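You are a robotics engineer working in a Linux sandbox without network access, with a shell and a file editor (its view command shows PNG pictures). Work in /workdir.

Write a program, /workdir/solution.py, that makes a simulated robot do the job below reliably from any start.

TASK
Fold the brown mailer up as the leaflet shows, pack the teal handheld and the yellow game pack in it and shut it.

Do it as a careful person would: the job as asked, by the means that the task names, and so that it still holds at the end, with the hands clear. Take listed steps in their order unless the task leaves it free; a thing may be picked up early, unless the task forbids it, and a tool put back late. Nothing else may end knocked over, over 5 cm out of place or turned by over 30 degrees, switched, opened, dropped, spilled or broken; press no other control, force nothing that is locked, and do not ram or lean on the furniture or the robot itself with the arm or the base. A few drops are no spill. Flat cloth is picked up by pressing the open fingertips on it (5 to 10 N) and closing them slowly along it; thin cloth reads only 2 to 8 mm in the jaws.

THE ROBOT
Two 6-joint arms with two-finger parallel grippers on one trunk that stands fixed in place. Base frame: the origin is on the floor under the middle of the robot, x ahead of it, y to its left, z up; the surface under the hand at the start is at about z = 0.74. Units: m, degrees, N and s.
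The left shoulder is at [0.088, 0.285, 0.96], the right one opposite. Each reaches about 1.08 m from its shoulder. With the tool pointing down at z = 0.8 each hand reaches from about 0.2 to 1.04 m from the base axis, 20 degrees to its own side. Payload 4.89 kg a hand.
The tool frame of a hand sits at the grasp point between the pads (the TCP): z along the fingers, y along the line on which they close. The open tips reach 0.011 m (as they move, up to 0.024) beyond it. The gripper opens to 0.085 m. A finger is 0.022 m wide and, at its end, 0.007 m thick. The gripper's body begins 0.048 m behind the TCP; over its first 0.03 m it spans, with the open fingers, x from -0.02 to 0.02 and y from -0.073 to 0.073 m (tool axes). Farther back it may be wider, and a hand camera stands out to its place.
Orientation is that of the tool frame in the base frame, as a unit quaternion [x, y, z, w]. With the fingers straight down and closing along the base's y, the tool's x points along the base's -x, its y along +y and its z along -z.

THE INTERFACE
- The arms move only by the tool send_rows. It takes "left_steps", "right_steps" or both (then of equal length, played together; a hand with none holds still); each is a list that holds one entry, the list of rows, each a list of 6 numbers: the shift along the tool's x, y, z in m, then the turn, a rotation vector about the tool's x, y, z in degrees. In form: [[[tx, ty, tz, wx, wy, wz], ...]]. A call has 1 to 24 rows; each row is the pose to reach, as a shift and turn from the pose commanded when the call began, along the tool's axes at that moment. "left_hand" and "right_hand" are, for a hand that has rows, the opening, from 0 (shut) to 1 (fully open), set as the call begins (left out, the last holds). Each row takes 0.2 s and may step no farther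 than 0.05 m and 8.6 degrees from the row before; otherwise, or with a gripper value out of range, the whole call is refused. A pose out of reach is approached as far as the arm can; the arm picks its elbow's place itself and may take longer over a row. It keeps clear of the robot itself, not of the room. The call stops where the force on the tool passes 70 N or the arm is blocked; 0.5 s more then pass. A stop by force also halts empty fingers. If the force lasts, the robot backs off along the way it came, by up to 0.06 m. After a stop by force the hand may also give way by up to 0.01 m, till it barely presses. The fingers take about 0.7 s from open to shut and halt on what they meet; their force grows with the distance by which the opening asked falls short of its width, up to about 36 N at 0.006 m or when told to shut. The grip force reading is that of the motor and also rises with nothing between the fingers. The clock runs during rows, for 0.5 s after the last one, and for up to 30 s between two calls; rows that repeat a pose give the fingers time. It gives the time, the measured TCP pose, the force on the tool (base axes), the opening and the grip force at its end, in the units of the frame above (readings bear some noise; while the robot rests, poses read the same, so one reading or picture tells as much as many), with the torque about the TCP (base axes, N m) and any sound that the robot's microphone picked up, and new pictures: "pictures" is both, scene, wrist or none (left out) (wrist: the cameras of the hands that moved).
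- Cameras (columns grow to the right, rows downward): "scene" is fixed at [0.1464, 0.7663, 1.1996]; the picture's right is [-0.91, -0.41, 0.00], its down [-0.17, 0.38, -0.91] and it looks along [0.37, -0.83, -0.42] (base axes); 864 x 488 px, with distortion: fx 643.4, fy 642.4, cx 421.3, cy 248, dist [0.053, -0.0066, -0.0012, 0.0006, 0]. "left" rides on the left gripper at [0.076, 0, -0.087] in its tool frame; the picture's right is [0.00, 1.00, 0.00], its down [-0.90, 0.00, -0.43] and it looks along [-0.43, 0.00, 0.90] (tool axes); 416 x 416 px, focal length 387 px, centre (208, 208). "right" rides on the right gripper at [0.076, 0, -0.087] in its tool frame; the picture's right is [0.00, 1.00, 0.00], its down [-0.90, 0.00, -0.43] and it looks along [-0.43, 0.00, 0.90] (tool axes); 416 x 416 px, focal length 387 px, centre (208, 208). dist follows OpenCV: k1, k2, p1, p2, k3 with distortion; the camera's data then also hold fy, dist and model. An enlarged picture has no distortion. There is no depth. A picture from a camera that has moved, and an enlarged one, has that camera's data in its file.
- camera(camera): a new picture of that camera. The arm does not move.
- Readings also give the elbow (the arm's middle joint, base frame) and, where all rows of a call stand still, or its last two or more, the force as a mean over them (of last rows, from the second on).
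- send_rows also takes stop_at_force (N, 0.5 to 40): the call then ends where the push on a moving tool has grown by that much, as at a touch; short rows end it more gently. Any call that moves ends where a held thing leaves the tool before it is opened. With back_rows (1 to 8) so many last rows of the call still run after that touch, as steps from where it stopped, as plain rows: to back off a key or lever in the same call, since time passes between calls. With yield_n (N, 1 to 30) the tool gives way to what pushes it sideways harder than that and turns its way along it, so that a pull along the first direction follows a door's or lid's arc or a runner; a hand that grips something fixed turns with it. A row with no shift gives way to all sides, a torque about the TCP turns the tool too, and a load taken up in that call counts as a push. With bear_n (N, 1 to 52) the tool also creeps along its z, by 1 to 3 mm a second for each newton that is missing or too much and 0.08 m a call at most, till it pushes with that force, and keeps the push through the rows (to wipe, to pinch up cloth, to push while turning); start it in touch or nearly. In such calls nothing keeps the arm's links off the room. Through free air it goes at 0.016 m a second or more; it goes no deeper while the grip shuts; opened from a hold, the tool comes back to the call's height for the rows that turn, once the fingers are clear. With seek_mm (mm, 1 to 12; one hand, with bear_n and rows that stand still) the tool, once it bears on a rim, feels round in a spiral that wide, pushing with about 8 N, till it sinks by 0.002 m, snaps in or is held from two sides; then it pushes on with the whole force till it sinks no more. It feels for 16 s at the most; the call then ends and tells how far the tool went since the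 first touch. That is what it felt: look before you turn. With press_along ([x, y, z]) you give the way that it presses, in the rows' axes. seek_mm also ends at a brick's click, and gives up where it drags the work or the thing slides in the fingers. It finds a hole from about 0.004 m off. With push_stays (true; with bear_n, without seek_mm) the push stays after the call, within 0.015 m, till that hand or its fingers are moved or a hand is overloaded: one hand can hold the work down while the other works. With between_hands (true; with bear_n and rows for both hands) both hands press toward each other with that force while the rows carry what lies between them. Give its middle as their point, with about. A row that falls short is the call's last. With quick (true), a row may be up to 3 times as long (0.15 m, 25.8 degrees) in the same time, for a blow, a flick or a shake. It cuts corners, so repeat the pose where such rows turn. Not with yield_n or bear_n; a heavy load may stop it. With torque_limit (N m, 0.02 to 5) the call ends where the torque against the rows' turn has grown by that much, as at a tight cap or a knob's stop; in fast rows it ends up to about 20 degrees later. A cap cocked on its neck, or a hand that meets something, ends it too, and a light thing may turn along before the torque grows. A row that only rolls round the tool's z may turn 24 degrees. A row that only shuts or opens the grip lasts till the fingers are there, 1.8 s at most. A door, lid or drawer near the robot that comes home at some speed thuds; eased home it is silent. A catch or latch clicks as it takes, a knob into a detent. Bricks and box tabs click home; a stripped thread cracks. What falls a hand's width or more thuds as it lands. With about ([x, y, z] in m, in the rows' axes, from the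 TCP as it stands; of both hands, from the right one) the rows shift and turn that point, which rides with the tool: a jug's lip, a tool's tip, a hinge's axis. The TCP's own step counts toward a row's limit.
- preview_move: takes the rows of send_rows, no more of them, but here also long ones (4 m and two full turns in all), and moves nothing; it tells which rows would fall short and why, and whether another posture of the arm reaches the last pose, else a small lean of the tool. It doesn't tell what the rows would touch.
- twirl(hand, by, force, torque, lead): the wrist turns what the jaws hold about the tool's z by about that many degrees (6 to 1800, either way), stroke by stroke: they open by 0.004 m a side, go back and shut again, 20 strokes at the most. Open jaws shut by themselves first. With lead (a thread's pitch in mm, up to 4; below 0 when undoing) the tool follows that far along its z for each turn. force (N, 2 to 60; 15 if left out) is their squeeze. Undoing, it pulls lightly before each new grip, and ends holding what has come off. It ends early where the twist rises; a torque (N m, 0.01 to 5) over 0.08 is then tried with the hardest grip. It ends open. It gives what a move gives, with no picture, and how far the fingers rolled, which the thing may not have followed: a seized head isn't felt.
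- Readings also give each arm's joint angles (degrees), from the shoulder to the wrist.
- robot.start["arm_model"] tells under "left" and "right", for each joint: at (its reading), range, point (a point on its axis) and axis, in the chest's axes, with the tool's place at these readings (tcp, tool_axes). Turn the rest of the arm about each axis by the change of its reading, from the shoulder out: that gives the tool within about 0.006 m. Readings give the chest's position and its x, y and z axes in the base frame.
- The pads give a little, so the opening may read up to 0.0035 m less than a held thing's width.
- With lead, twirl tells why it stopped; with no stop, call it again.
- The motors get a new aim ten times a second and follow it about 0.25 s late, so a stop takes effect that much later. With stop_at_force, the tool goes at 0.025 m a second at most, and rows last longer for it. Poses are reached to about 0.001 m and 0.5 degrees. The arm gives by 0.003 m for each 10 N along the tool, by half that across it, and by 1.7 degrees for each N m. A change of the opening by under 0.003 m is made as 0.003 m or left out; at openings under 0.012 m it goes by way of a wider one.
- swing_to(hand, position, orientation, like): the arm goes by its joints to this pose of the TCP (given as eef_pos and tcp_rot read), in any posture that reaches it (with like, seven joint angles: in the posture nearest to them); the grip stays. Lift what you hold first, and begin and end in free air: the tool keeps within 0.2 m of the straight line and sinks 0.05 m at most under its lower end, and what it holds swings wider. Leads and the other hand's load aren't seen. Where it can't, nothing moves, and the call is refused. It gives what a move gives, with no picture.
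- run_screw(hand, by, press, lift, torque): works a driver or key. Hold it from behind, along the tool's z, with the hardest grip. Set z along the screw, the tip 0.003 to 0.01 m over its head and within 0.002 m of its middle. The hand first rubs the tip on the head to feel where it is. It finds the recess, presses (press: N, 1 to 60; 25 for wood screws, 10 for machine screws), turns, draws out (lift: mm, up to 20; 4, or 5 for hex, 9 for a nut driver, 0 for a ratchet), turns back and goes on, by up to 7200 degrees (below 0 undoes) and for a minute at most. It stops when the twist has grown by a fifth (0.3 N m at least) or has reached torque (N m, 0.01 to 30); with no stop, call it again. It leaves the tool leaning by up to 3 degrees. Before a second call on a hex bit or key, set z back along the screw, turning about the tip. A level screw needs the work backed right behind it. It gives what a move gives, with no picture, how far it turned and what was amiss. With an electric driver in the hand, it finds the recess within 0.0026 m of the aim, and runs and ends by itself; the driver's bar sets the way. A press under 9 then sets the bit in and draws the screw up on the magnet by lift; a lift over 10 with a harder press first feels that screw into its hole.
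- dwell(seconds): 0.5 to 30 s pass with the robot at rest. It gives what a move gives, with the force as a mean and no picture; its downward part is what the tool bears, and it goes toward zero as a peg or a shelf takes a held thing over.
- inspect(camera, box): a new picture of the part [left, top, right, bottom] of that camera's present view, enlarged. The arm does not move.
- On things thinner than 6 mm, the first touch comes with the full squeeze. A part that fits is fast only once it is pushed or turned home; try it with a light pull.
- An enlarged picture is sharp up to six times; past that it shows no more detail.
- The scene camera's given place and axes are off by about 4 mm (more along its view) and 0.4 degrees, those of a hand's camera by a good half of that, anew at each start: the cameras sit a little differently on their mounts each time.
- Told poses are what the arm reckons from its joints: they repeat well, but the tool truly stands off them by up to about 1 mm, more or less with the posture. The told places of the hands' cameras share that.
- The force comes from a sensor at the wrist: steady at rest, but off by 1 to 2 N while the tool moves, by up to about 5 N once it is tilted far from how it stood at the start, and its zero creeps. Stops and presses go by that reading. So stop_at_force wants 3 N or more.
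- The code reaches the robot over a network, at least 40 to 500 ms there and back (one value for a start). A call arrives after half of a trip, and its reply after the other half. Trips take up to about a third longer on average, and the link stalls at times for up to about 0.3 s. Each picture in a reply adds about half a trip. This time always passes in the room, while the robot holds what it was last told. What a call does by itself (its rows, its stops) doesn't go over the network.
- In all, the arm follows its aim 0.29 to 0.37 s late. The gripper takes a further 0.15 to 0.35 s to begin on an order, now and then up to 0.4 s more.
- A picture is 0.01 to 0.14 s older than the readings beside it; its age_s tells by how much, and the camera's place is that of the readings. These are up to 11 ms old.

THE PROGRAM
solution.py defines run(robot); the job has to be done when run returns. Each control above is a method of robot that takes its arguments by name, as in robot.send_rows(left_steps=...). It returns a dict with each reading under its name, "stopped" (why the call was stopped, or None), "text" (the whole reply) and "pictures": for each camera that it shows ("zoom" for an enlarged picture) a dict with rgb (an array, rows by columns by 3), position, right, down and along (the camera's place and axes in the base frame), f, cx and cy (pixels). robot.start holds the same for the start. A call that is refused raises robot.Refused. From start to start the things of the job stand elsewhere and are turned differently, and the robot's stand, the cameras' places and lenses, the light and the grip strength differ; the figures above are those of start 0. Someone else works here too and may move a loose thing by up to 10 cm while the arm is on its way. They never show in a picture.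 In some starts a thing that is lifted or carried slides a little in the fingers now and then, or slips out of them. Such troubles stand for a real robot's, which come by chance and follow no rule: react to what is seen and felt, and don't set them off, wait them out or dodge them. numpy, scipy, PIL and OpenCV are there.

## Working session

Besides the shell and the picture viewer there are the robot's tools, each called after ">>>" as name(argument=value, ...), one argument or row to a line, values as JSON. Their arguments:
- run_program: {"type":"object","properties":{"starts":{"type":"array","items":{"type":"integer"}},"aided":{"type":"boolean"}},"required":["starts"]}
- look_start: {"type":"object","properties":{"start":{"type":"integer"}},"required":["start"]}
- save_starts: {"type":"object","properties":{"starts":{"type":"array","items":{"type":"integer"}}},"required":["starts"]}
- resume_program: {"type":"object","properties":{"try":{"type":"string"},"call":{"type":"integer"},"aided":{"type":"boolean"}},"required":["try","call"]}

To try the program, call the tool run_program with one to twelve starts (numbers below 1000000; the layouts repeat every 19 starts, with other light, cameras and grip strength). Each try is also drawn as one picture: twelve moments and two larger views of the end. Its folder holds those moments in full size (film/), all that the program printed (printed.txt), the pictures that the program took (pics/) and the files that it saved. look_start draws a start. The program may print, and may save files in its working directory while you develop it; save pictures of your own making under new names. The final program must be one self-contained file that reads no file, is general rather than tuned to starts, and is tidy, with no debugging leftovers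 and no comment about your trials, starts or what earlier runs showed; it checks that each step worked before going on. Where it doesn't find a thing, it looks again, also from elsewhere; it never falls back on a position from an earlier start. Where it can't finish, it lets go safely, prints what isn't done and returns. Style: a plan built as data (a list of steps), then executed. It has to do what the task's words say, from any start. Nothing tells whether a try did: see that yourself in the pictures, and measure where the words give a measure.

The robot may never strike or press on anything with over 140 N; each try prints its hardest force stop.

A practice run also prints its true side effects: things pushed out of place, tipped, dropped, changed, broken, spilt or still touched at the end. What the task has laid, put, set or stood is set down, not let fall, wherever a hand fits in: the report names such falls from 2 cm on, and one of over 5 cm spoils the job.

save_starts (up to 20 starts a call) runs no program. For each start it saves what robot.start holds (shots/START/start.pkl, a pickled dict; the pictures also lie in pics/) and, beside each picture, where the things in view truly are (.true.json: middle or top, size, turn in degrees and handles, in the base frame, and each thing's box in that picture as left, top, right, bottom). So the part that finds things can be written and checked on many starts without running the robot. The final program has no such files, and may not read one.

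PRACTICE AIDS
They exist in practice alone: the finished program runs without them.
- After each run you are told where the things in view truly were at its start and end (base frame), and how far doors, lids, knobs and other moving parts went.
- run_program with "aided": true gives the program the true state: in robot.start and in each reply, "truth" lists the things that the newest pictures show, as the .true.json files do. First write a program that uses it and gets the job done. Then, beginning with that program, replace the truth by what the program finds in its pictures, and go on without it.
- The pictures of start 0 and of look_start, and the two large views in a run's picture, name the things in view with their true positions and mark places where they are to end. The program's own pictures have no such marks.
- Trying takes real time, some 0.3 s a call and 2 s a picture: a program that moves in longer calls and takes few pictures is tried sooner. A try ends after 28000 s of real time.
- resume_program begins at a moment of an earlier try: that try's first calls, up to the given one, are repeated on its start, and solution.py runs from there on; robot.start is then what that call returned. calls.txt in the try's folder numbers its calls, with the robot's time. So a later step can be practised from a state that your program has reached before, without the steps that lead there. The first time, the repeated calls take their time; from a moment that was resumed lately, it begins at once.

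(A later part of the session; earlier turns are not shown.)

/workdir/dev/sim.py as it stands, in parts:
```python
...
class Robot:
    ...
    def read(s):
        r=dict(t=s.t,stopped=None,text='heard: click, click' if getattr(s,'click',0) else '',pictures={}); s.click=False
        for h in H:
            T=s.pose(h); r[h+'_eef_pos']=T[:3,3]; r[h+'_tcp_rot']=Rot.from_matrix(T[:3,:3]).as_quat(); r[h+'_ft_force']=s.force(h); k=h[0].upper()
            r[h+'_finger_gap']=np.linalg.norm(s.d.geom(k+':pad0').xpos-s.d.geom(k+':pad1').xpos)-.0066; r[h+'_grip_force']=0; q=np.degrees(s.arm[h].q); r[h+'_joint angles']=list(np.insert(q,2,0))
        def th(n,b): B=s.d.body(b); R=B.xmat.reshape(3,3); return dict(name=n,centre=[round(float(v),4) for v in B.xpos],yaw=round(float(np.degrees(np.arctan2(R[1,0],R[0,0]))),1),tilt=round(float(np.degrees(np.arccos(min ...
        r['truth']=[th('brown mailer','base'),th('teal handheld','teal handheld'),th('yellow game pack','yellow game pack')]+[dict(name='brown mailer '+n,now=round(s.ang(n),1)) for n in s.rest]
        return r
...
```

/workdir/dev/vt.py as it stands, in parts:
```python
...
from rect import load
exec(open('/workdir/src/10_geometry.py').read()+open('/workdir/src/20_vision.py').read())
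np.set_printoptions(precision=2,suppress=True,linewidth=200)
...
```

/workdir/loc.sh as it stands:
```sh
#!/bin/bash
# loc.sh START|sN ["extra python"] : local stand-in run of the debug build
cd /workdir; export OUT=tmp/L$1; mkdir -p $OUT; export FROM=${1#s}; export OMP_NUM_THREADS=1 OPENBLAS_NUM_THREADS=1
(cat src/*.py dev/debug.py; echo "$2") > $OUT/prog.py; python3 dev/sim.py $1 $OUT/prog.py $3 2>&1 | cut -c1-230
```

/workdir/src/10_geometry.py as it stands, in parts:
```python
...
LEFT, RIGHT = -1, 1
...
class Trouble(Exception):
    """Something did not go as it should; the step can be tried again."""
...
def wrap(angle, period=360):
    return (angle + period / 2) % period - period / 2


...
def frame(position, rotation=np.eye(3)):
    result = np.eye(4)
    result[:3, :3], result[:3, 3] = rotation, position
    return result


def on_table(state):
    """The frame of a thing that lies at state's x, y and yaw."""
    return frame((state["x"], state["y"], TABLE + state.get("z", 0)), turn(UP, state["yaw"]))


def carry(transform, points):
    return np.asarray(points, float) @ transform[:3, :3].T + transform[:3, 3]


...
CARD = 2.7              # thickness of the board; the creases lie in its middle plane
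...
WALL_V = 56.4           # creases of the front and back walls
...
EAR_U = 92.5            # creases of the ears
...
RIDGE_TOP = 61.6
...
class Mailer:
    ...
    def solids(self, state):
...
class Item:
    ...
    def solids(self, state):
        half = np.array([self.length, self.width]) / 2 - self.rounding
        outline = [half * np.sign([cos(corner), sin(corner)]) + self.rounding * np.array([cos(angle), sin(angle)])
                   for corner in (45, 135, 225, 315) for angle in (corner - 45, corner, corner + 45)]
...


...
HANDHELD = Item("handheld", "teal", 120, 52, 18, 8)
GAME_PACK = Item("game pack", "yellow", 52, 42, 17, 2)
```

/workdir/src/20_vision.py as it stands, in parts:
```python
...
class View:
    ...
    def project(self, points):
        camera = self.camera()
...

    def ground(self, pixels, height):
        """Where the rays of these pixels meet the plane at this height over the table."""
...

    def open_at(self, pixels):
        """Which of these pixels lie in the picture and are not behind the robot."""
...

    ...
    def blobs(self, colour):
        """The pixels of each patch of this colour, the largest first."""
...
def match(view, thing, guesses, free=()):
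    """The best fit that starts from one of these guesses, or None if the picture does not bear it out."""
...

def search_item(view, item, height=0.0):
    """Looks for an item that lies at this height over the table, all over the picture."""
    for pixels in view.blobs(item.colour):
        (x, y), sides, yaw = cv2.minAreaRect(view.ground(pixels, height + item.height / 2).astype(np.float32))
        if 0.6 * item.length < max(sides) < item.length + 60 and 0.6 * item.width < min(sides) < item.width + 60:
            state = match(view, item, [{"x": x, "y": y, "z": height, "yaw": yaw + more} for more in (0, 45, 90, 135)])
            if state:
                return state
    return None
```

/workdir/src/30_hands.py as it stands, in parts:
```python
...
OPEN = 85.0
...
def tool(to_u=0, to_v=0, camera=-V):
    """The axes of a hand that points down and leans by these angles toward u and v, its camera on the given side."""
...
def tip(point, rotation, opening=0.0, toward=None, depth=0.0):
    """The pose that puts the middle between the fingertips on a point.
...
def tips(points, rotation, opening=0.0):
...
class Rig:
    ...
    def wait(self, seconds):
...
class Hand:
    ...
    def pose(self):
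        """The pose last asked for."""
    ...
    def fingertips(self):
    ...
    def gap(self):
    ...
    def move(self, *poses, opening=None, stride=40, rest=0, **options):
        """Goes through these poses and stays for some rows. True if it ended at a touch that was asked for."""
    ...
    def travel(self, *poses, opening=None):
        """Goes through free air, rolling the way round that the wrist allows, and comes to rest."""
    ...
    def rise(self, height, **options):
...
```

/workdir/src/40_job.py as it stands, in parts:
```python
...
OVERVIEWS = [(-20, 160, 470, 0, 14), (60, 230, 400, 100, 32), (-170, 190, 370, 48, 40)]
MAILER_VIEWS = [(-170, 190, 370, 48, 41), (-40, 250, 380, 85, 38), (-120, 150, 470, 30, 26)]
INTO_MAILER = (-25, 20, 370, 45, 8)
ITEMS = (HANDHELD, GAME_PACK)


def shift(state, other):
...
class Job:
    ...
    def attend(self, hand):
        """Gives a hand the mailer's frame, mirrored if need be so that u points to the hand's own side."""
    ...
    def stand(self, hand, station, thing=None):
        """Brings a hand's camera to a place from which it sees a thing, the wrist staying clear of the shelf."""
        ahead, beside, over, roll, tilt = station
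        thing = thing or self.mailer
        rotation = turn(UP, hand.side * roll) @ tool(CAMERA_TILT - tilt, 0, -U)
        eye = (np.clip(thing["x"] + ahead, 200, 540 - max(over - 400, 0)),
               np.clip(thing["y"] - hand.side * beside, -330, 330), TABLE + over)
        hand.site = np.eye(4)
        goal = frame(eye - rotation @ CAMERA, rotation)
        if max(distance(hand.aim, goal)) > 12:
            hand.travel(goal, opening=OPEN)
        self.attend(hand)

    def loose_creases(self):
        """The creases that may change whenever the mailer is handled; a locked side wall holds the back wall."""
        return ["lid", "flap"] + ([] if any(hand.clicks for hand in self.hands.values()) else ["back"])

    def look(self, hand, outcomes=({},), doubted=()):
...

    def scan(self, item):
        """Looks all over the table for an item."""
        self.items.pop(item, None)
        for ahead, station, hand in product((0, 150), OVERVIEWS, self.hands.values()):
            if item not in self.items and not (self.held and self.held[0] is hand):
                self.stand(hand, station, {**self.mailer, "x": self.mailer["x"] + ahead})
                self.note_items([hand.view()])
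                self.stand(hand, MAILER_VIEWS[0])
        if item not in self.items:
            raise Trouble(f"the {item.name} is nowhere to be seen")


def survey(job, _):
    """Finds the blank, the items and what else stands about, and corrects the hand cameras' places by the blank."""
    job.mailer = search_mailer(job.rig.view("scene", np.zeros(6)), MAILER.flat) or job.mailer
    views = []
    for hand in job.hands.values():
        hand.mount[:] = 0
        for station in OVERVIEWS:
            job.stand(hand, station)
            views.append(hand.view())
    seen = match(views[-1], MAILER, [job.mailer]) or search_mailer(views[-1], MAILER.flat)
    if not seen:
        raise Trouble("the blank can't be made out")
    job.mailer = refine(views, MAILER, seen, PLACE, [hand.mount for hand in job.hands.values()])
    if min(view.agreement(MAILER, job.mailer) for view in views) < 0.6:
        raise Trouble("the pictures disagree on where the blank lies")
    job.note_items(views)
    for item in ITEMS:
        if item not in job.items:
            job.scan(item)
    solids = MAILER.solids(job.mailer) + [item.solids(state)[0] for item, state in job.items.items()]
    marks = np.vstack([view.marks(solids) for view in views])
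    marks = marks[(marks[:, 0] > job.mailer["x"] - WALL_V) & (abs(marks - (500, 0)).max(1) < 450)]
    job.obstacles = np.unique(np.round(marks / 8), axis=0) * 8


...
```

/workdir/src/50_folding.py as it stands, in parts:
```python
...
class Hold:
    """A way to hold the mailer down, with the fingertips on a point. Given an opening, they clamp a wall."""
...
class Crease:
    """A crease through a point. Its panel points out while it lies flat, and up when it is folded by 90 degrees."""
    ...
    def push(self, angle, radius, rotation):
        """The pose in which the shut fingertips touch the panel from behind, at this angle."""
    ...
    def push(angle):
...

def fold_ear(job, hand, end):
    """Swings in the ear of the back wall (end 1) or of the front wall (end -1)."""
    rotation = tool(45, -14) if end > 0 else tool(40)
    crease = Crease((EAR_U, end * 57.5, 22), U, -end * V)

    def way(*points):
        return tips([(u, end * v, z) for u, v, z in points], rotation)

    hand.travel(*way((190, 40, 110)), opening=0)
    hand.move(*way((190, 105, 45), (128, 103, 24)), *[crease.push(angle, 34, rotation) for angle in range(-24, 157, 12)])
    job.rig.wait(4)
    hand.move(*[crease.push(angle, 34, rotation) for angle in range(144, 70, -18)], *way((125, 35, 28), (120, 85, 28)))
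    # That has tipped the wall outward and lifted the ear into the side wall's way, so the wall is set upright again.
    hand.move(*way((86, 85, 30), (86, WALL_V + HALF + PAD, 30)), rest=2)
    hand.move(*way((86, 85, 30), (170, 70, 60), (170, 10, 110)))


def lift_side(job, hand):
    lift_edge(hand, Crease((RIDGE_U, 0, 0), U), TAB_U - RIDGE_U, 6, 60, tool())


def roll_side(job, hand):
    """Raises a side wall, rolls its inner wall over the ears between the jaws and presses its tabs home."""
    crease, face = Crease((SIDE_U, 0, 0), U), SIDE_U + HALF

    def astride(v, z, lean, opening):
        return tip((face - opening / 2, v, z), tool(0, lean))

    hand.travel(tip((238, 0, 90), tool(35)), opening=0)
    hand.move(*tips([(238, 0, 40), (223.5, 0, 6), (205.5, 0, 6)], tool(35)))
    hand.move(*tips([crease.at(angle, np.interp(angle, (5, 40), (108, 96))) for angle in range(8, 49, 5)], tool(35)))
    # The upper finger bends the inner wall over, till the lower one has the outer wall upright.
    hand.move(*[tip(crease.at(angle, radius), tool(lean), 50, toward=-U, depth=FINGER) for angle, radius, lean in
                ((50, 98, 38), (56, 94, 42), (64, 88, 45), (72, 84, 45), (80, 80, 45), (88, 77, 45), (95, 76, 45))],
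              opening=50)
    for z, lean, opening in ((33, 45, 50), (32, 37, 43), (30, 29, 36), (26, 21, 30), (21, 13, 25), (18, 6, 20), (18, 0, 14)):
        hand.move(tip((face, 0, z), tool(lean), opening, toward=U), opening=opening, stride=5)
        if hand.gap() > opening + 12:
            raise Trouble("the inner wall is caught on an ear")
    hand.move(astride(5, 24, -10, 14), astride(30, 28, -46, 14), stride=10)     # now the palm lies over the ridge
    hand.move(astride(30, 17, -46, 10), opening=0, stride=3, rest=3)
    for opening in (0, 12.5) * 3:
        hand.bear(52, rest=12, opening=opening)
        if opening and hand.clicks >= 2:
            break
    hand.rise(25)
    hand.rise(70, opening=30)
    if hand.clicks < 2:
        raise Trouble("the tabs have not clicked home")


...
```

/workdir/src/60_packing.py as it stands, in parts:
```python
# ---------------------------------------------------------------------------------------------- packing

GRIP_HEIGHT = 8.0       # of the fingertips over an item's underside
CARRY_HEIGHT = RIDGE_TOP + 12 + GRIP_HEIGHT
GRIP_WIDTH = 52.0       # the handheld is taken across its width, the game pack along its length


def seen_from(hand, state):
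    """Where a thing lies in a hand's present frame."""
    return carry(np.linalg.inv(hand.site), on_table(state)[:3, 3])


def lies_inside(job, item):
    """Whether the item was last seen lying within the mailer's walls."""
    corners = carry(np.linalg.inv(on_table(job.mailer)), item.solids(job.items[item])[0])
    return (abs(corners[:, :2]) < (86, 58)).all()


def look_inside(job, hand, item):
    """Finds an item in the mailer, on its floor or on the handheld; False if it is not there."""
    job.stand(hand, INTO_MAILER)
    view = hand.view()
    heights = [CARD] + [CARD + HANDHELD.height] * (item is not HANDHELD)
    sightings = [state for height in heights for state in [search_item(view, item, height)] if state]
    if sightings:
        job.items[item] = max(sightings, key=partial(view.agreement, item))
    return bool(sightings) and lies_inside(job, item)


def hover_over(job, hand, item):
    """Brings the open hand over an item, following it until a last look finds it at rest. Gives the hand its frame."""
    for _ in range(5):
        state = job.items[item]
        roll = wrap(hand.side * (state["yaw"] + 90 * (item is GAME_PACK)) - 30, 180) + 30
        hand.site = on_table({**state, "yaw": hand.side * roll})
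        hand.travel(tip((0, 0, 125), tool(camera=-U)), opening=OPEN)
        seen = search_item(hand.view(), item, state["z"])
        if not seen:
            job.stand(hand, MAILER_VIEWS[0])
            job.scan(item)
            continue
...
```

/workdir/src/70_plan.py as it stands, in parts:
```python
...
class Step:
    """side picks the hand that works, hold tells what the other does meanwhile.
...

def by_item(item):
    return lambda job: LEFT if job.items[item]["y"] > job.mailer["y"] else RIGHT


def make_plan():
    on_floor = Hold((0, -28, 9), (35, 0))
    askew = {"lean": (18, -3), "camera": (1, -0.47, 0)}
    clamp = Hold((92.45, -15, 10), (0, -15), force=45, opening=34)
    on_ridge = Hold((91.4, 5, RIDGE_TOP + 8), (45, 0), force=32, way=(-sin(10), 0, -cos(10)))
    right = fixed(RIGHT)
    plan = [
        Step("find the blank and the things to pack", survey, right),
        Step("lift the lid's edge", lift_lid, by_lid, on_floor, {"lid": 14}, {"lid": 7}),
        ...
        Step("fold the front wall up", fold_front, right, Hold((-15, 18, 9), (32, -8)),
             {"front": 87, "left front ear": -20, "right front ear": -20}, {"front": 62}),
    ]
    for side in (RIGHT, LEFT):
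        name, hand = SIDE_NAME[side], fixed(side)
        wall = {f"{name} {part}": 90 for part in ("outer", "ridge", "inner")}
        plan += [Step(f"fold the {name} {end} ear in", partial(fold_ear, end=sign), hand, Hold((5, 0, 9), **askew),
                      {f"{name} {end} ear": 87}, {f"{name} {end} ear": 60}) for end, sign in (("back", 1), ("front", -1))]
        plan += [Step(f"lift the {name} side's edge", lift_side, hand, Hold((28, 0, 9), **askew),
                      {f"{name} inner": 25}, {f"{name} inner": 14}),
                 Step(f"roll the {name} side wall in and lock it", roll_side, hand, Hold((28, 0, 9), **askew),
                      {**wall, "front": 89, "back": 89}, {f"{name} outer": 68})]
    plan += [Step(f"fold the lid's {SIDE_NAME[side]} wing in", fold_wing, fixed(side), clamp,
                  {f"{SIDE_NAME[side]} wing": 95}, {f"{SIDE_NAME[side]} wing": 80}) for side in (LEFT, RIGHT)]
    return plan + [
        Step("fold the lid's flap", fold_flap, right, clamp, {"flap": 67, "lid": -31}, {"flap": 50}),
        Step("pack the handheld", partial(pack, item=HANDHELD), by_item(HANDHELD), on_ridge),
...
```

```bash
cd /workdir; python3 - <<'P'
p='src/50_folding.py'; s=open(p).read()
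a=s.index('def fold_ear'); b=s.index('def lift_side')
s=s[:a]+'''def fold_ear(job, hand, end):
    """Swings in the ear of the back wall (end 1) or of the front wall (end -1)."""
    rotation = tool(45, -14) if end > 0 else tool(40)
    crease = Crease((EAR_U, end * 57.5, 22), U, -end * V)
    hand.travel(tip((190, end * 40, 110), rotation), opening=0)
    hand.move(*tips([(190, end * 105, 45), (128, end * 103, 24)], rotation),
              *[crease.push(angle, 34, rotation) for angle in range(-24, 157, 12)])
    job.rig.wait(4)
    hand.move(*[crease.push(angle, 34, rotation) for angle in range(144, 70, -18)],
              *tips([(150, end * 25, 60), (170, end * 10, 110)], rotation))


def press_ears(job, hand):
    """Folding the ears tips their walls outward, which lifts them into the side wall's way. This sets them upright."""
    hand.travel(tip((EAR_U, 13, 100), tool()), opening=0)
    hand.move(tip((EAR_U, 13, 62), tool()))
    hand.move(*tips([(EAR_U, 13, 55), (EAR_U, 7, 49), (EAR_U, 0, 43.5)], tool()), stride=4, rest=3)
    hand.rise(70)


'''+s[b:]
s=s.replace("((33, 45, 50), (32, 37, 43), (30, 29, 36), (26, 21, 30), (21, 13, 25), (18, 6, 20), (18, 0, 14)):","((33, 45, 50), (32, 37, 43), (30, 29, 36), (26, 21, 30), (21, 13, 25), (18, 5, 20)):")
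s=s.replace("astride(5, 24, -10, 14), astride(30, 28, -46, 14)","astride(5, 22, -10, 20), astride(30, 28, -46, 20)")
open(p,'w').write(s)

p='src/70_plan.py'; s=open(p).read()
s=s.replace('''        plan += [Step(f"lift the {name} side's edge"''','''        if side == RIGHT:       # once this side is locked, it holds both walls
            plan += [Step("set the walls upright", press_ears, hand, Hold((5, 0, 9), **askew), {"back": 84}, {"back": 78})]
        plan += [Step(f"lift the {name} side's edge"''')
a=s.index('def by_item'); b=s.index('def make_plan')
s=s[:a]+'''def by_item(item):
    return lambda job: LEFT if job.place_of(item)["y"] > job.mailer["y"] else RIGHT


'''+s[b:]
open(p,'w').write(s)

p='src/20_vision.py'; s=open(p).read()
a=s.index('def search_item')
s=s[:a]+'''def search_item(view, item, height=0.0):
    """Looks for an item that lies at this height over the table and is wholly in view, all over the picture."""
    for pixels in view.blobs(item.colour):
        (x, y), sides, yaw = cv2.minAreaRect(view.ground(pixels, height + item.height / 2).astype(np.float32))
        if 0.6 * item.length < max(sides) < item.length + 60 and 0.6 * item.width < min(sides) < item.width + 60:
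            state = match(view, item, [{"x": x, "y": y, "z": height, "yaw": yaw + more} for more in (0, 45, 90, 135)])
            if state and view.open_at(view.project(item.solids(state)[0])).all():
                return state
    return None


'''
open(p,'w').write(s)

p='src/40_job.py'; s=open(p).read()
s=s.replace("INTO_MAILER = (-25, 20, 370, 45, 8)\n","INTO_MAILER = [(-30, 110, 360, 70, 20), (-25, 20, 370, 45, 8), (-80, -10, 390, 10, 14)]\n")
s=s.replace('''        ahead, beside, over, roll, tilt = station
''','''        self.attend(hand)
        u, v, z = hand.fingertips()
        if u < AROUND and v > WALL_V and z < 200:
            hand.move(frame((AROUND - u) * U) @ hand.pose())
        ahead, beside, over, roll, tilt = station
''')
s=s.replace("ITEMS = (HANDHELD, GAME_PACK)\n","AROUND = 200.0          # a hand passes the standing lid this far to the side\nITEMS = (HANDHELD, GAME_PACK)\n")
a=s.index('    def scan'); b=s.index('def survey')
s=s[:a]+'''    def free_hands(self):
        return [hand for hand in self.hands.values() if not (self.held and self.held[0] is hand)]

    def scan(self, item):
        """Looks all over the table for an item."""
        for ahead, station, hand in product((0, 150), OVERVIEWS, self.free_hands()):
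            self.stand(hand, station, {**self.mailer, "x": self.mailer["x"] + ahead})
            seen = search_item(hand.view(), item)
            self.stand(hand, MAILER_VIEWS[0])
            if seen:
                self.items[item] = seen
                return
        raise Trouble(f"the {item.name} is nowhere to be seen")

    def lies_inside(self, item):
        """Whether the item was last seen lying within the mailer's walls."""
        corners = carry(np.linalg.inv(on_table(self.mailer)), item.solids(self.items[item])[0])
        return (abs(corners[:, :2]) < (86, 59)).all()

    def look_inside(self, hand, item):
        """Looks for an item on the mailer's floor or on the handheld, from several places in case of glare."""
        heights = [CARD] + [CARD + HANDHELD.height] * (item is not HANDHELD)
        for station in INTO_MAILER:
            self.stand(hand, station)
            view = hand.view()
            sightings = [state for height in heights for state in [search_item(view, item, height)] if state]
            if sightings:
                self.items[item] = max(sightings, key=partial(view.agreement, item))
                if self.lies_inside(item):
                    return True
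        self.items.pop(item, None)
        return False

    def place_of(self, item):
        """Where an item lies; one that has been lost from sight is looked for."""
        if item not in self.items:
            hand = self.free_hands()[0]
            if not self.look_inside(hand, item):
                self.stand(hand, MAILER_VIEWS[0])
                self.scan(item)
        return self.items[item]


'''+s[b:]
open(p,'w').write(s)

open('src/60_packing.py','w').write('''# ---------------------------------------------------------------------------------------------- packing

GRIP_HEIGHT = 6.5       # of the fingertips over an item's underside
CARRY_HEIGHT = RIDGE_TOP + 16 + GRIP_HEIGHT
GRIP_WIDTH = 52.0       # the handheld is taken across its width, the game pack along its length
HOVERS = [(0, 0, 125), (-55, 0, 125), (-25, 50, 150)]       # fingertips over an item; glare may hide it from one place


def seen_from(hand, state):
    """Where a thing lies in a hand's present frame."""
    return carry(np.linalg.inv(hand.site), on_table(state)[:3, 3])


def hover_over(job, hand, item):
    """Brings the open hand over an item, following it until a last look finds it at rest. Gives the hand its frame."""
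    u, v, _ = seen_from(hand, job.items[item])
    if v > WALL_V:
        hand.travel(tip((max(u, AROUND), v, 135), tool()), opening=OPEN)
    for hover in HOVERS[:1] + HOVERS * 2:
        state = job.items[item]
        roll = wrap(hand.side * (state["yaw"] + 90 * (item is GAME_PACK)) - 30, 180) + 30
        hand.site = on_table({**state, "yaw": hand.side * roll})
        hand.travel(tip(hover, tool(camera=-U)), opening=OPEN)
        seen = search_item(hand.view(), item)
        if seen:
            job.items[item], twist = seen, wrap(seen["yaw"] - state["yaw"], 180)
            if shift(seen, state) < 12 and abs(twist) < 12:
                hand.site = on_table({**seen, "yaw": hand.side * roll + twist})
                return
    del job.items[item]
    raise Trouble(f"the {item.name} is not where it was")


def pick_up(job, hand, item):
    hover_over(job, hand, item)
    rotation = tool(camera=-U)
    hand.move(*tips([(0, 0, 80), (0, 0, item.height + 16)], rotation, GRIP_WIDTH), opening=GRIP_WIDTH + 16)
    del job.items[item]
    if hand.move(tip((0, 0, GRIP_HEIGHT), rotation, GRIP_WIDTH), stop_at_force=6):
        raise Trouble(f"a finger came down on something beside the {item.name}")
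    hand.move(opening=0, rest=4)
    if abs(hand.gap() - GRIP_WIDTH) > 6:
        raise Trouble(f"the fingers missed the {item.name}")
    hand.loaded = True
    hand.rise(CARRY_HEIGHT - GRIP_HEIGHT, stride=20)


def set_down(hand, height):
    """Lowers what the hand holds until it touches, the fingertips to this height at the least, and lets go."""
    hand.rise(height - hand.fingertips()[2], stop_at_force=5)
    hand.loaded = False
    hand.move(opening=hand.gap() + 7, rest=3)
    hand.rise(CARRY_HEIGHT - hand.fingertips()[2], stride=20)


def pack(job, hand, item):
    """Lays the handheld in the middle of the floor, and the game pack before it or, failing room, on it."""
    if job.lies_inside(item):
        return
    if item is HANDHELD:
        spot, rotation = (0, 1), tool(camera=U)
    else:
        handheld = seen_from(hand, job.items[HANDHELD])
        spot, rotation = (15, -24) if handheld[1] > 24 else handheld[:2], tool()
    pick_up(job, hand, item)
    job.attend(hand)
    u, v, _ = hand.fingertips()
    way = [(max(u, AROUND), v), (AROUND, -65)] if v > -65 else []
    hand.travel(*[tip((*point, CARRY_HEIGHT), rotation, GRIP_WIDTH) for point in way + [(spot[0], -65), spot]])
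    if abs(hand.gap() - GRIP_WIDTH) > 6:
        raise Trouble(f"the {item.name} slipped out of the fingers")
    set_down(hand, CARD + GRIP_HEIGHT - 2)
    hand.move(tip((spot[0], -65, 150), rotation))
    if not job.look_inside(hand, item):
        raise Trouble(f"the {item.name} does not lie in the mailer")


def push_back(job, hand):
    """Slides the handheld to the back wall, which makes room for the game pack and for the flap."""
    handheld = job.place_of(HANDHELD)
    job.attend(hand)
    u, rotation = seen_from(hand, handheld)[0], tool(0, 8)
    hand.travel(tip((u, -42.5, 90), rotation), opening=0)
    hand.move(tip((u, -42.5, 32), rotation))
    if not hand.move(tip((u, -42.5, 11), rotation), stop_at_force=6):
        hand.move(tip((u, -6, 11), rotation), stop_at_force=6)
    hand.move(*tips([(u, -30, 30), (u, -50, 150)], rotation))
    if not job.look_inside(hand, HANDHELD):
        raise Trouble("the handheld does not lie in the mailer")


''')
P
for n in 4 2 3 17; do (./loc.sh $n > tmp/loc$n.txt 2>&1 &); done; nproc; sleep 200; tail -n 100 tmp/loc4.txt | grep -v touch | cut -c1-200
```

```text
2
```

```bash
cd /workdir; ls; for s in 4 2 3 17; do echo "== $s"; tail -n 30 tmp/loc$s.txt; done; ps aux | grep python | head
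```

```text
__pycache__
dbg.sh
dev
l.sh
last.sh
loc.sh
mk.sh
pics
r.sh
runs
shots
solution.py
src
start0
tmp
== 4
   near: L:link~left front ear=3
   touch: R:pad>b=47 L:pad>lfe=3 L:back>lfe=3 | peak 3 45
#185 348s lift the left side's edge  @492,46,-91 (-0.7 0.5 -0.3) li=28/21 
   touch: R:pad>b=61 L:pad>liw=10 | peak 15 46
#203 380s roll the left side wall in a  @493,45,-92 (-0.7 0.4 -0.1) lo=90/90 lr=90/90 li=90/90 front=89/88 back=89/91 
   near: L:palm~left wall top=-1 L:palm~left outer wall=1 L:palm~left inner wall=1 L:link~left outer wall=1 L:link~left inner wall=2 L:link~left wall top=2 L:palm~left front ear=3 L:coupler~R:block=24 L:driver~R:block=25
   touch: R:pad>b=64 L:back>liw=4 L:pad>liw=39 L:pad>low=57 L:palm>lwt=53 | peak 57 52
#219 409s fold the lid's left wing in  @493,47,-92 (-0.8 0.4 -0.4) lw=96/93 
   near: L:coupler~left lid wing=-0 R:link~right inner wall=2 R:link~right outer wall=2 R:link~right wall top=3 R:link~front wall=4
   touch: R:pad>b=66 R:pad>riw=38 R:pad>row=40 L:coupler>llw=31 L:back>llw=8 L:pad>llw=19 | peak 29 51
#236 440s fold the lid's right wing in  @492,46,-91 (-0.8 -0.3 0.1) rw=96/89 
   near: R:coupler~right lid wing=-0 L:block~left lid wing=-0 L:link~left inner wall=2 L:link~left outer wall=2 R:link~front wall=2 R:link~right inner wall=3 L:link~left wall top=3
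   touch: R:pad>riw=0 R:pad>b=3 L:pad>low=37 L:pad>liw=40 L:pad>b=65 L:block>llw=1 R:back>rlw=3 R:pad>rlw=5 | peak 50 45
#246 459s fold the lid's flap  @492,46,-91 (-0.9 -0.5 0.1) flap=65/66 lid=-31/-35 
   near: L:link~left wall top=-4 L:link~left inner wall=2 R:link~tuck flap=2 L:link~left outer wall=2 L:link~front wall=4 L:block~left lid wing=4
   touch: L:pad>b=59 L:pad>low=36 L:pad>liw=38 R:pad>tf=30 | peak 50 9
#267 492s pack the handheld  @492,44,-91 (-1.3 0.6 -0.2)  h(0.1 0.1 -0.0) g(-0.2 -0.3 0.8)
   near: R:coupler~back wall=-0 R:coupler~lid=-0 R:coupler~front wall=-0 L:link~front wall=2 L:link~left inner wall=3
   touch: L:pad>liw=1 L:pad>b=4 L:pad>lwt=11 R:pad>th=12 R:coupler>bw=6 R:coupler>fw=1 R:coupler>l=1 | peak 44 11
#273 502s slide the handheld to the ba  @492,44,-91 (-1.3 0.7 -0.2)  h(0.1 0.1 0.1) g(-0.2 -0.3 0.8)
   near: R:link~front wall=-0 L:back~R:coupler=34
   touch: L:pad>lwt=11 R:link>fw=7 | peak 33 15
#296 541s pack the game pack  @493,45,-91 (-1.1 -1.4 0.2)  h(0.5 3.7 -1.3) g(0.0 0.0 -0.2)
   near: L:coupler~R:back=27 L:back~R:back=28 L:coupler~R:pad=29 L:back~R:pad=30 L:driver~R:coupler=34 L:driver~R:back=34
   touch: R:pad>rwt=17 L:pad>ygp=11 | peak 32 34
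#326 588s shut the lid  @493,44,-91 (-1.3 -0.2 0.0) lid=92/91 flap=90/88 
   touch: L:pad>lwt=15 R:pad>l=5 R:pad>tf=3 | peak 34 32
The mailer is folded, packed and shut.
   touch:  | peak 0 0
t=589
== 2
#170 329s fold the left front ear in  @425,-106,-91 (-0.7 0.3 -0.3) lfe=87/92 
   near: L:link~left front ear=3
   touch: R:pad>b=66 L:pad>lfe=4 L:back>lfe=3 | peak 3 46
#186 354s lift the left side's edge  @425,-106,-91 (-0.7 0.4 -0.3) li=28/21 
   touch: R:pad>b=62 L:pad>liw=10 | peak 15 45
#204 385s roll the left side wall in a  @425,-106,-92 (-0.8 0.4 -0.1) lo=90/90 lr=90/90 li=90/90 front=89/88 back=89/91 
   near: L:palm~left wall top=-1 L:link~left outer wall=1 L:palm~left outer wall=1 L:palm~left inner wall=1 L:link~left wall top=1 L:link~left inner wall=2 L:palm~left front ear=3 L:coupler~R:block=24 L:driver~R:block=25
   touch: R:pad>b=73 L:back>liw=4 L:pad>liw=39 L:pad>low=52 L:palm>lwt=56 | peak 57 50
#220 414s fold the lid's left wing in  @425,-105,-92 (-1.0 0.5 -0.2) lw=96/89 
   near: L:coupler~left lid wing=-0 R:link~right inner wall=2 R:link~right outer wall=2 R:link~right wall top=3
   touch: R:pad>b=64 R:pad>row=40 R:pad>riw=37 L:coupler>llw=5 L:back>llw=3 L:pad>llw=7 | peak 7 50
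#237 446s fold the lid's right wing in  @424,-105,-92 (-0.8 -0.3 -0.0) rw=96/89 
   near: R:coupler~right lid wing=-0 L:block~left lid wing=0 L:link~left inner wall=2 L:link~left outer wall=2 R:link~right inner wall=3 L:link~left wall top=3 R:link~right wall top=4
   touch: R:pad>riw=1 R:pad>b=3 L:pad>low=39 L:pad>liw=39 L:pad>b=65 R:coupler>rlw=2 R:back>rlw=4 R:pad>rlw=8 | peak 50 46
#247 464s fold the lid's flap  @424,-105,-92 (-0.8 -0.4 0.2) flap=66/66 lid=-32/-35 
   near: L:palm~left outer wall=-19 L:link~left inner wall=2 R:link~tuck flap=2 L:link~left outer wall=2 L:link~left wall top=3
   touch: L:pad>b=62 L:pad>low=37 L:pad>liw=44 R:pad>tf=29 | peak 49 9
#268 499s pack the handheld  @423,-107,-92 (-1.2 0.5 -0.1)  h(0.1 0.1 -0.0) g(-0.0 -0.1 -0.2)
   near: R:coupler~back wall=-0 R:coupler~lid=-0 R:coupler~front wall=0 L:link~left inner wall=2 L:link~front wall=3 L:link~left wall top=3
   touch: L:pad>liw=1 L:pad>b=3 L:pad>lwt=10 R:pad>th=11 R:coupler>bw=7 R:coupler>l=3 | peak 42 11
#275 511s slide the handheld to the ba  @423,-107,-92 (-1.3 0.7 -0.1)  h(-0.0 0.1 -0.1) g(-0.0 -0.1 -0.2)
   near: R:link~front wall=0 L:back~R:driver=28 L:back~R:coupler=29
   touch: L:pad>lwt=11 R:pad>th=3 | peak 33 9
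#299 554s pack the game pack  @424,-106,-92 (-1.0 -1.6 0.2)  h(0.2 3.6 -0.2) g(-0.3 4.9 -0.1)
   touch: R:pad>rwt=17 L:pad>ygp=11 | peak 32 35
#329 600s shut the lid  @425,-107,-92 (-1.2 -0.2 0.0) lid=92/91 flap=90/88 
   touch: L:pad>lwt=15 R:pad>l=7 R:pad>tf=3 | peak 34 32
The mailer is folded, packed and shut.
   touch:  | peak 0 0
t=601
== 3
#201 376s fold the left front ear in  @403,14,-92 (-0.9 0.2 -0.4) lfe=87/93 
   near: L:link~left front ear=4
   touch: R:pad>b=64 L:back>lfe=2 L:pad>lfe=2 | peak 3 48
#217 400s lift the left side's edge  @404,14,-92 (-0.6 0.3 -0.3) li=28/21 
   touch: R:pad>b=60 L:pad>liw=10 | peak 15 45
#235 432s roll the left side wall in a  @404,13,-93 (-0.8 0.2 -0.1) lo=90/90 lr=90/90 li=90/90 front=89/87 back=89/91 
   near: L:palm~left wall top=-1 L:palm~left outer wall=1 L:palm~left inner wall=1 L:link~left outer wall=1 L:link~left wall top=2 L:link~left inner wall=2 L:palm~left front ear=3 L:coupler~R:block=24 L:driver~R:block=25
   touch: R:pad>b=67 L:back>liw=4 L:pad>liw=37 L:pad>low=59 L:palm>lwt=55 | peak 57 52
#251 461s fold the lid's left wing in  @404,15,-93 (-0.9 0.4 -0.3) lw=96/90 
   near: L:coupler~left lid wing=-0 R:link~right inner wall=2 R:link~right outer wall=2 R:link~right wall top=3
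   touch: R:pad>row=40 R:pad>riw=37 R:pad>b=64 L:coupler>llw=2 L:back>llw=3 L:pad>llw=11 | peak 8 51
#268 492s fold the lid's right wing in  @403,14,-92 (-0.9 -0.3 0.2) rw=98/89 
   near: R:coupler~right lid wing=-0 L:block~left lid wing=-0 L:link~left inner wall=2 L:link~left outer wall=2 R:link~right inner wall=3 L:link~left wall top=3 R:link~front wall=3
   touch: R:pad>b=3 R:pad>riw=2 L:pad>low=39 L:pad>liw=44 L:pad>b=71 R:coupler>rlw=3 L:block>llw=3 R:back>rlw=4 R:pad>rlw=9 | peak 52 49
#278 511s fold the lid's flap  @403,14,-92 (-0.8 -0.4 0.2) flap=66/66 lid=-32/-35 
   near: L:link~left outer wall=-9 L:link~left inner wall=2 R:link~tuck flap=2 L:link~left wall top=3
   touch: L:pad>b=61 L:pad>low=37 L:pad>liw=42 R:pad>tf=31 | peak 50 10
#300 546s pack the handheld  @403,12,-92 (-1.3 0.5 -0.1)  h(-0.0 0.1 -0.1) g(-0.0 -0.2 0.4)
   near: L:link~front wall=-6 R:coupler~back wall=-0 R:coupler~lid=-0 R:coupler~front wall=1 L:link~left inner wall=3 L:link~left wall top=4
   touch: L:pad>liw=2 L:pad>b=3 L:pad>lwt=11 R:pad>th=12 R:coupler>bw=5 R:coupler>l=1 | peak 48 5
#307 558s slide the handheld to the ba  @403,12,-92 (-1.3 0.8 -0.1)  h(-0.0 0.1 0.1) g(-0.0 -0.2 0.4)
   near: R:link~front wall=0 L:back~R:driver=29 L:back~R:coupler=30
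   touch: L:pad>lwt=10 R:pad>th=3 | peak 33 9
#330 598s pack the game pack  @404,12,-92 (-1.3 -2.0 0.3)  h(-0.4 3.9 0.2) g(-0.4 4.8 0.1)
   touch: R:pad>rwt=17 L:pad>ygp=11 | peak 32 34
#360 644s shut the lid  @405,12,-92 (-1.3 -0.2 0.1) lid=92/91 flap=90/88 
   touch: L:pad>lwt=15 R:pad>l=6 R:pad>tf=4 | peak 34 32
The mailer is folded, packed and shut.
   touch:  | peak 0 0
t=645
== 17
   near: left~UNREACHED=-27 L:link~left front ear=3
   touch: R:pad>b=54 L:pad>lfe=4 L:back>lfe=3 | peak 3 45
#185 349s lift the left side's edge  @351,-55,-92 (-0.8 0.5 -0.3) li=28/21 
   touch: R:pad>b=52 L:pad>liw=10 | peak 15 45
#203 380s roll the left side wall in a  @351,-55,-93 (-1.0 0.4 -0.1) lo=90/90 lr=90/90 li=90/90 front=89/88 back=89/91 
   near: L:palm~left wall top=-1 L:palm~left outer wall=1 L:palm~left inner wall=1 L:link~left outer wall=1 L:link~left wall top=2 L:link~left inner wall=2 L:palm~left front ear=3 L:coupler~R:block=24 L:driver~R:block=25
   touch: R:pad>b=55 L:back>liw=4 L:pad>liw=39 L:pad>low=57 L:palm>lwt=53 | peak 57 54
#219 409s fold the lid's left wing in  @351,-53,-92 (-0.9 0.5 -0.2) lw=96/88 
   near: L:coupler~left lid wing=-0 R:link~right inner wall=2 R:link~right outer wall=2 R:link~right wall top=3
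   touch: R:pad>b=60 R:pad>row=38 R:pad>riw=37 L:coupler>llw=3 L:back>llw=4 L:pad>llw=7 | peak 7 50
#236 441s fold the lid's right wing in  @350,-53,-93 (-1.0 -0.3 0.1) rw=97/90 
   near: R:coupler~right lid wing=-0 L:block~left lid wing=0 L:link~left inner wall=2 L:link~left outer wall=2 R:link~right inner wall=3 L:link~left wall top=3
   touch: R:pad>riw=0 R:pad>b=2 L:pad>low=39 L:pad>liw=39 L:pad>b=64 R:coupler>rlw=2 R:back>rlw=4 R:pad>rlw=7 | peak 50 45
#246 459s fold the lid's flap  @351,-53,-93 (-0.9 -0.4 0.2) flap=66/66 lid=-32/-35 
   near: L:link~left inner wall=2 R:link~tuck flap=2 L:link~left outer wall=2 L:link~left wall top=3
   touch: L:pad>b=59 L:pad>low=36 L:pad>liw=37 R:pad>tf=31 | peak 50 9
#267 494s pack the handheld  @351,-55,-93 (-1.3 0.6 -0.1)  h(-0.0 0.1 0.1) g(0.0 -0.1 -0.1)
   near: R:coupler~front wall=-0 R:coupler~lid=-0 R:coupler~back wall=-0 L:link~left inner wall=3 L:link~front wall=3 L:link~left wall top=4
   touch: L:pad>liw=2 L:pad>b=2 L:pad>lwt=11 R:pad>th=12 R:coupler>bw=3 R:coupler>l=2 | peak 46 5
#273 504s slide the handheld to the ba  @351,-55,-93 (-1.4 0.8 -0.1)  h(-0.0 0.1 0.0) g(0.0 -0.1 -0.1)
   near: R:link~front wall=-0 L:back~R:coupler=34
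   touch: L:pad>lwt=11 | peak 33 15
#296 541s pack the game pack  @352,-54,-93 (-1.4 -1.8 0.2)  h(0.4 4.0 -1.5) g(-0.0 0.1 -0.1)
   near: L:coupler~R:back=27 L:back~R:back=27 L:coupler~R:pad=28 L:back~R:pad=29 L:driver~R:coupler=33 L:driver~R:back=34
   touch: R:pad>rwt=17 L:pad>ygp=11 | peak 32 35
#326 588s shut the lid  @352,-55,-93 (-1.4 -0.2 0.1) lid=92/91 flap=90/88 
   touch: L:pad>lwt=12 R:pad>l=5 R:pad>tf=5 | peak 35 32
The mailer is folded, packed and shut.
   touch:  | peak 0 0
t=589
agent     6323  0.0  0.0   4320  2648 ?        S    03:38   0:00 grep python
```

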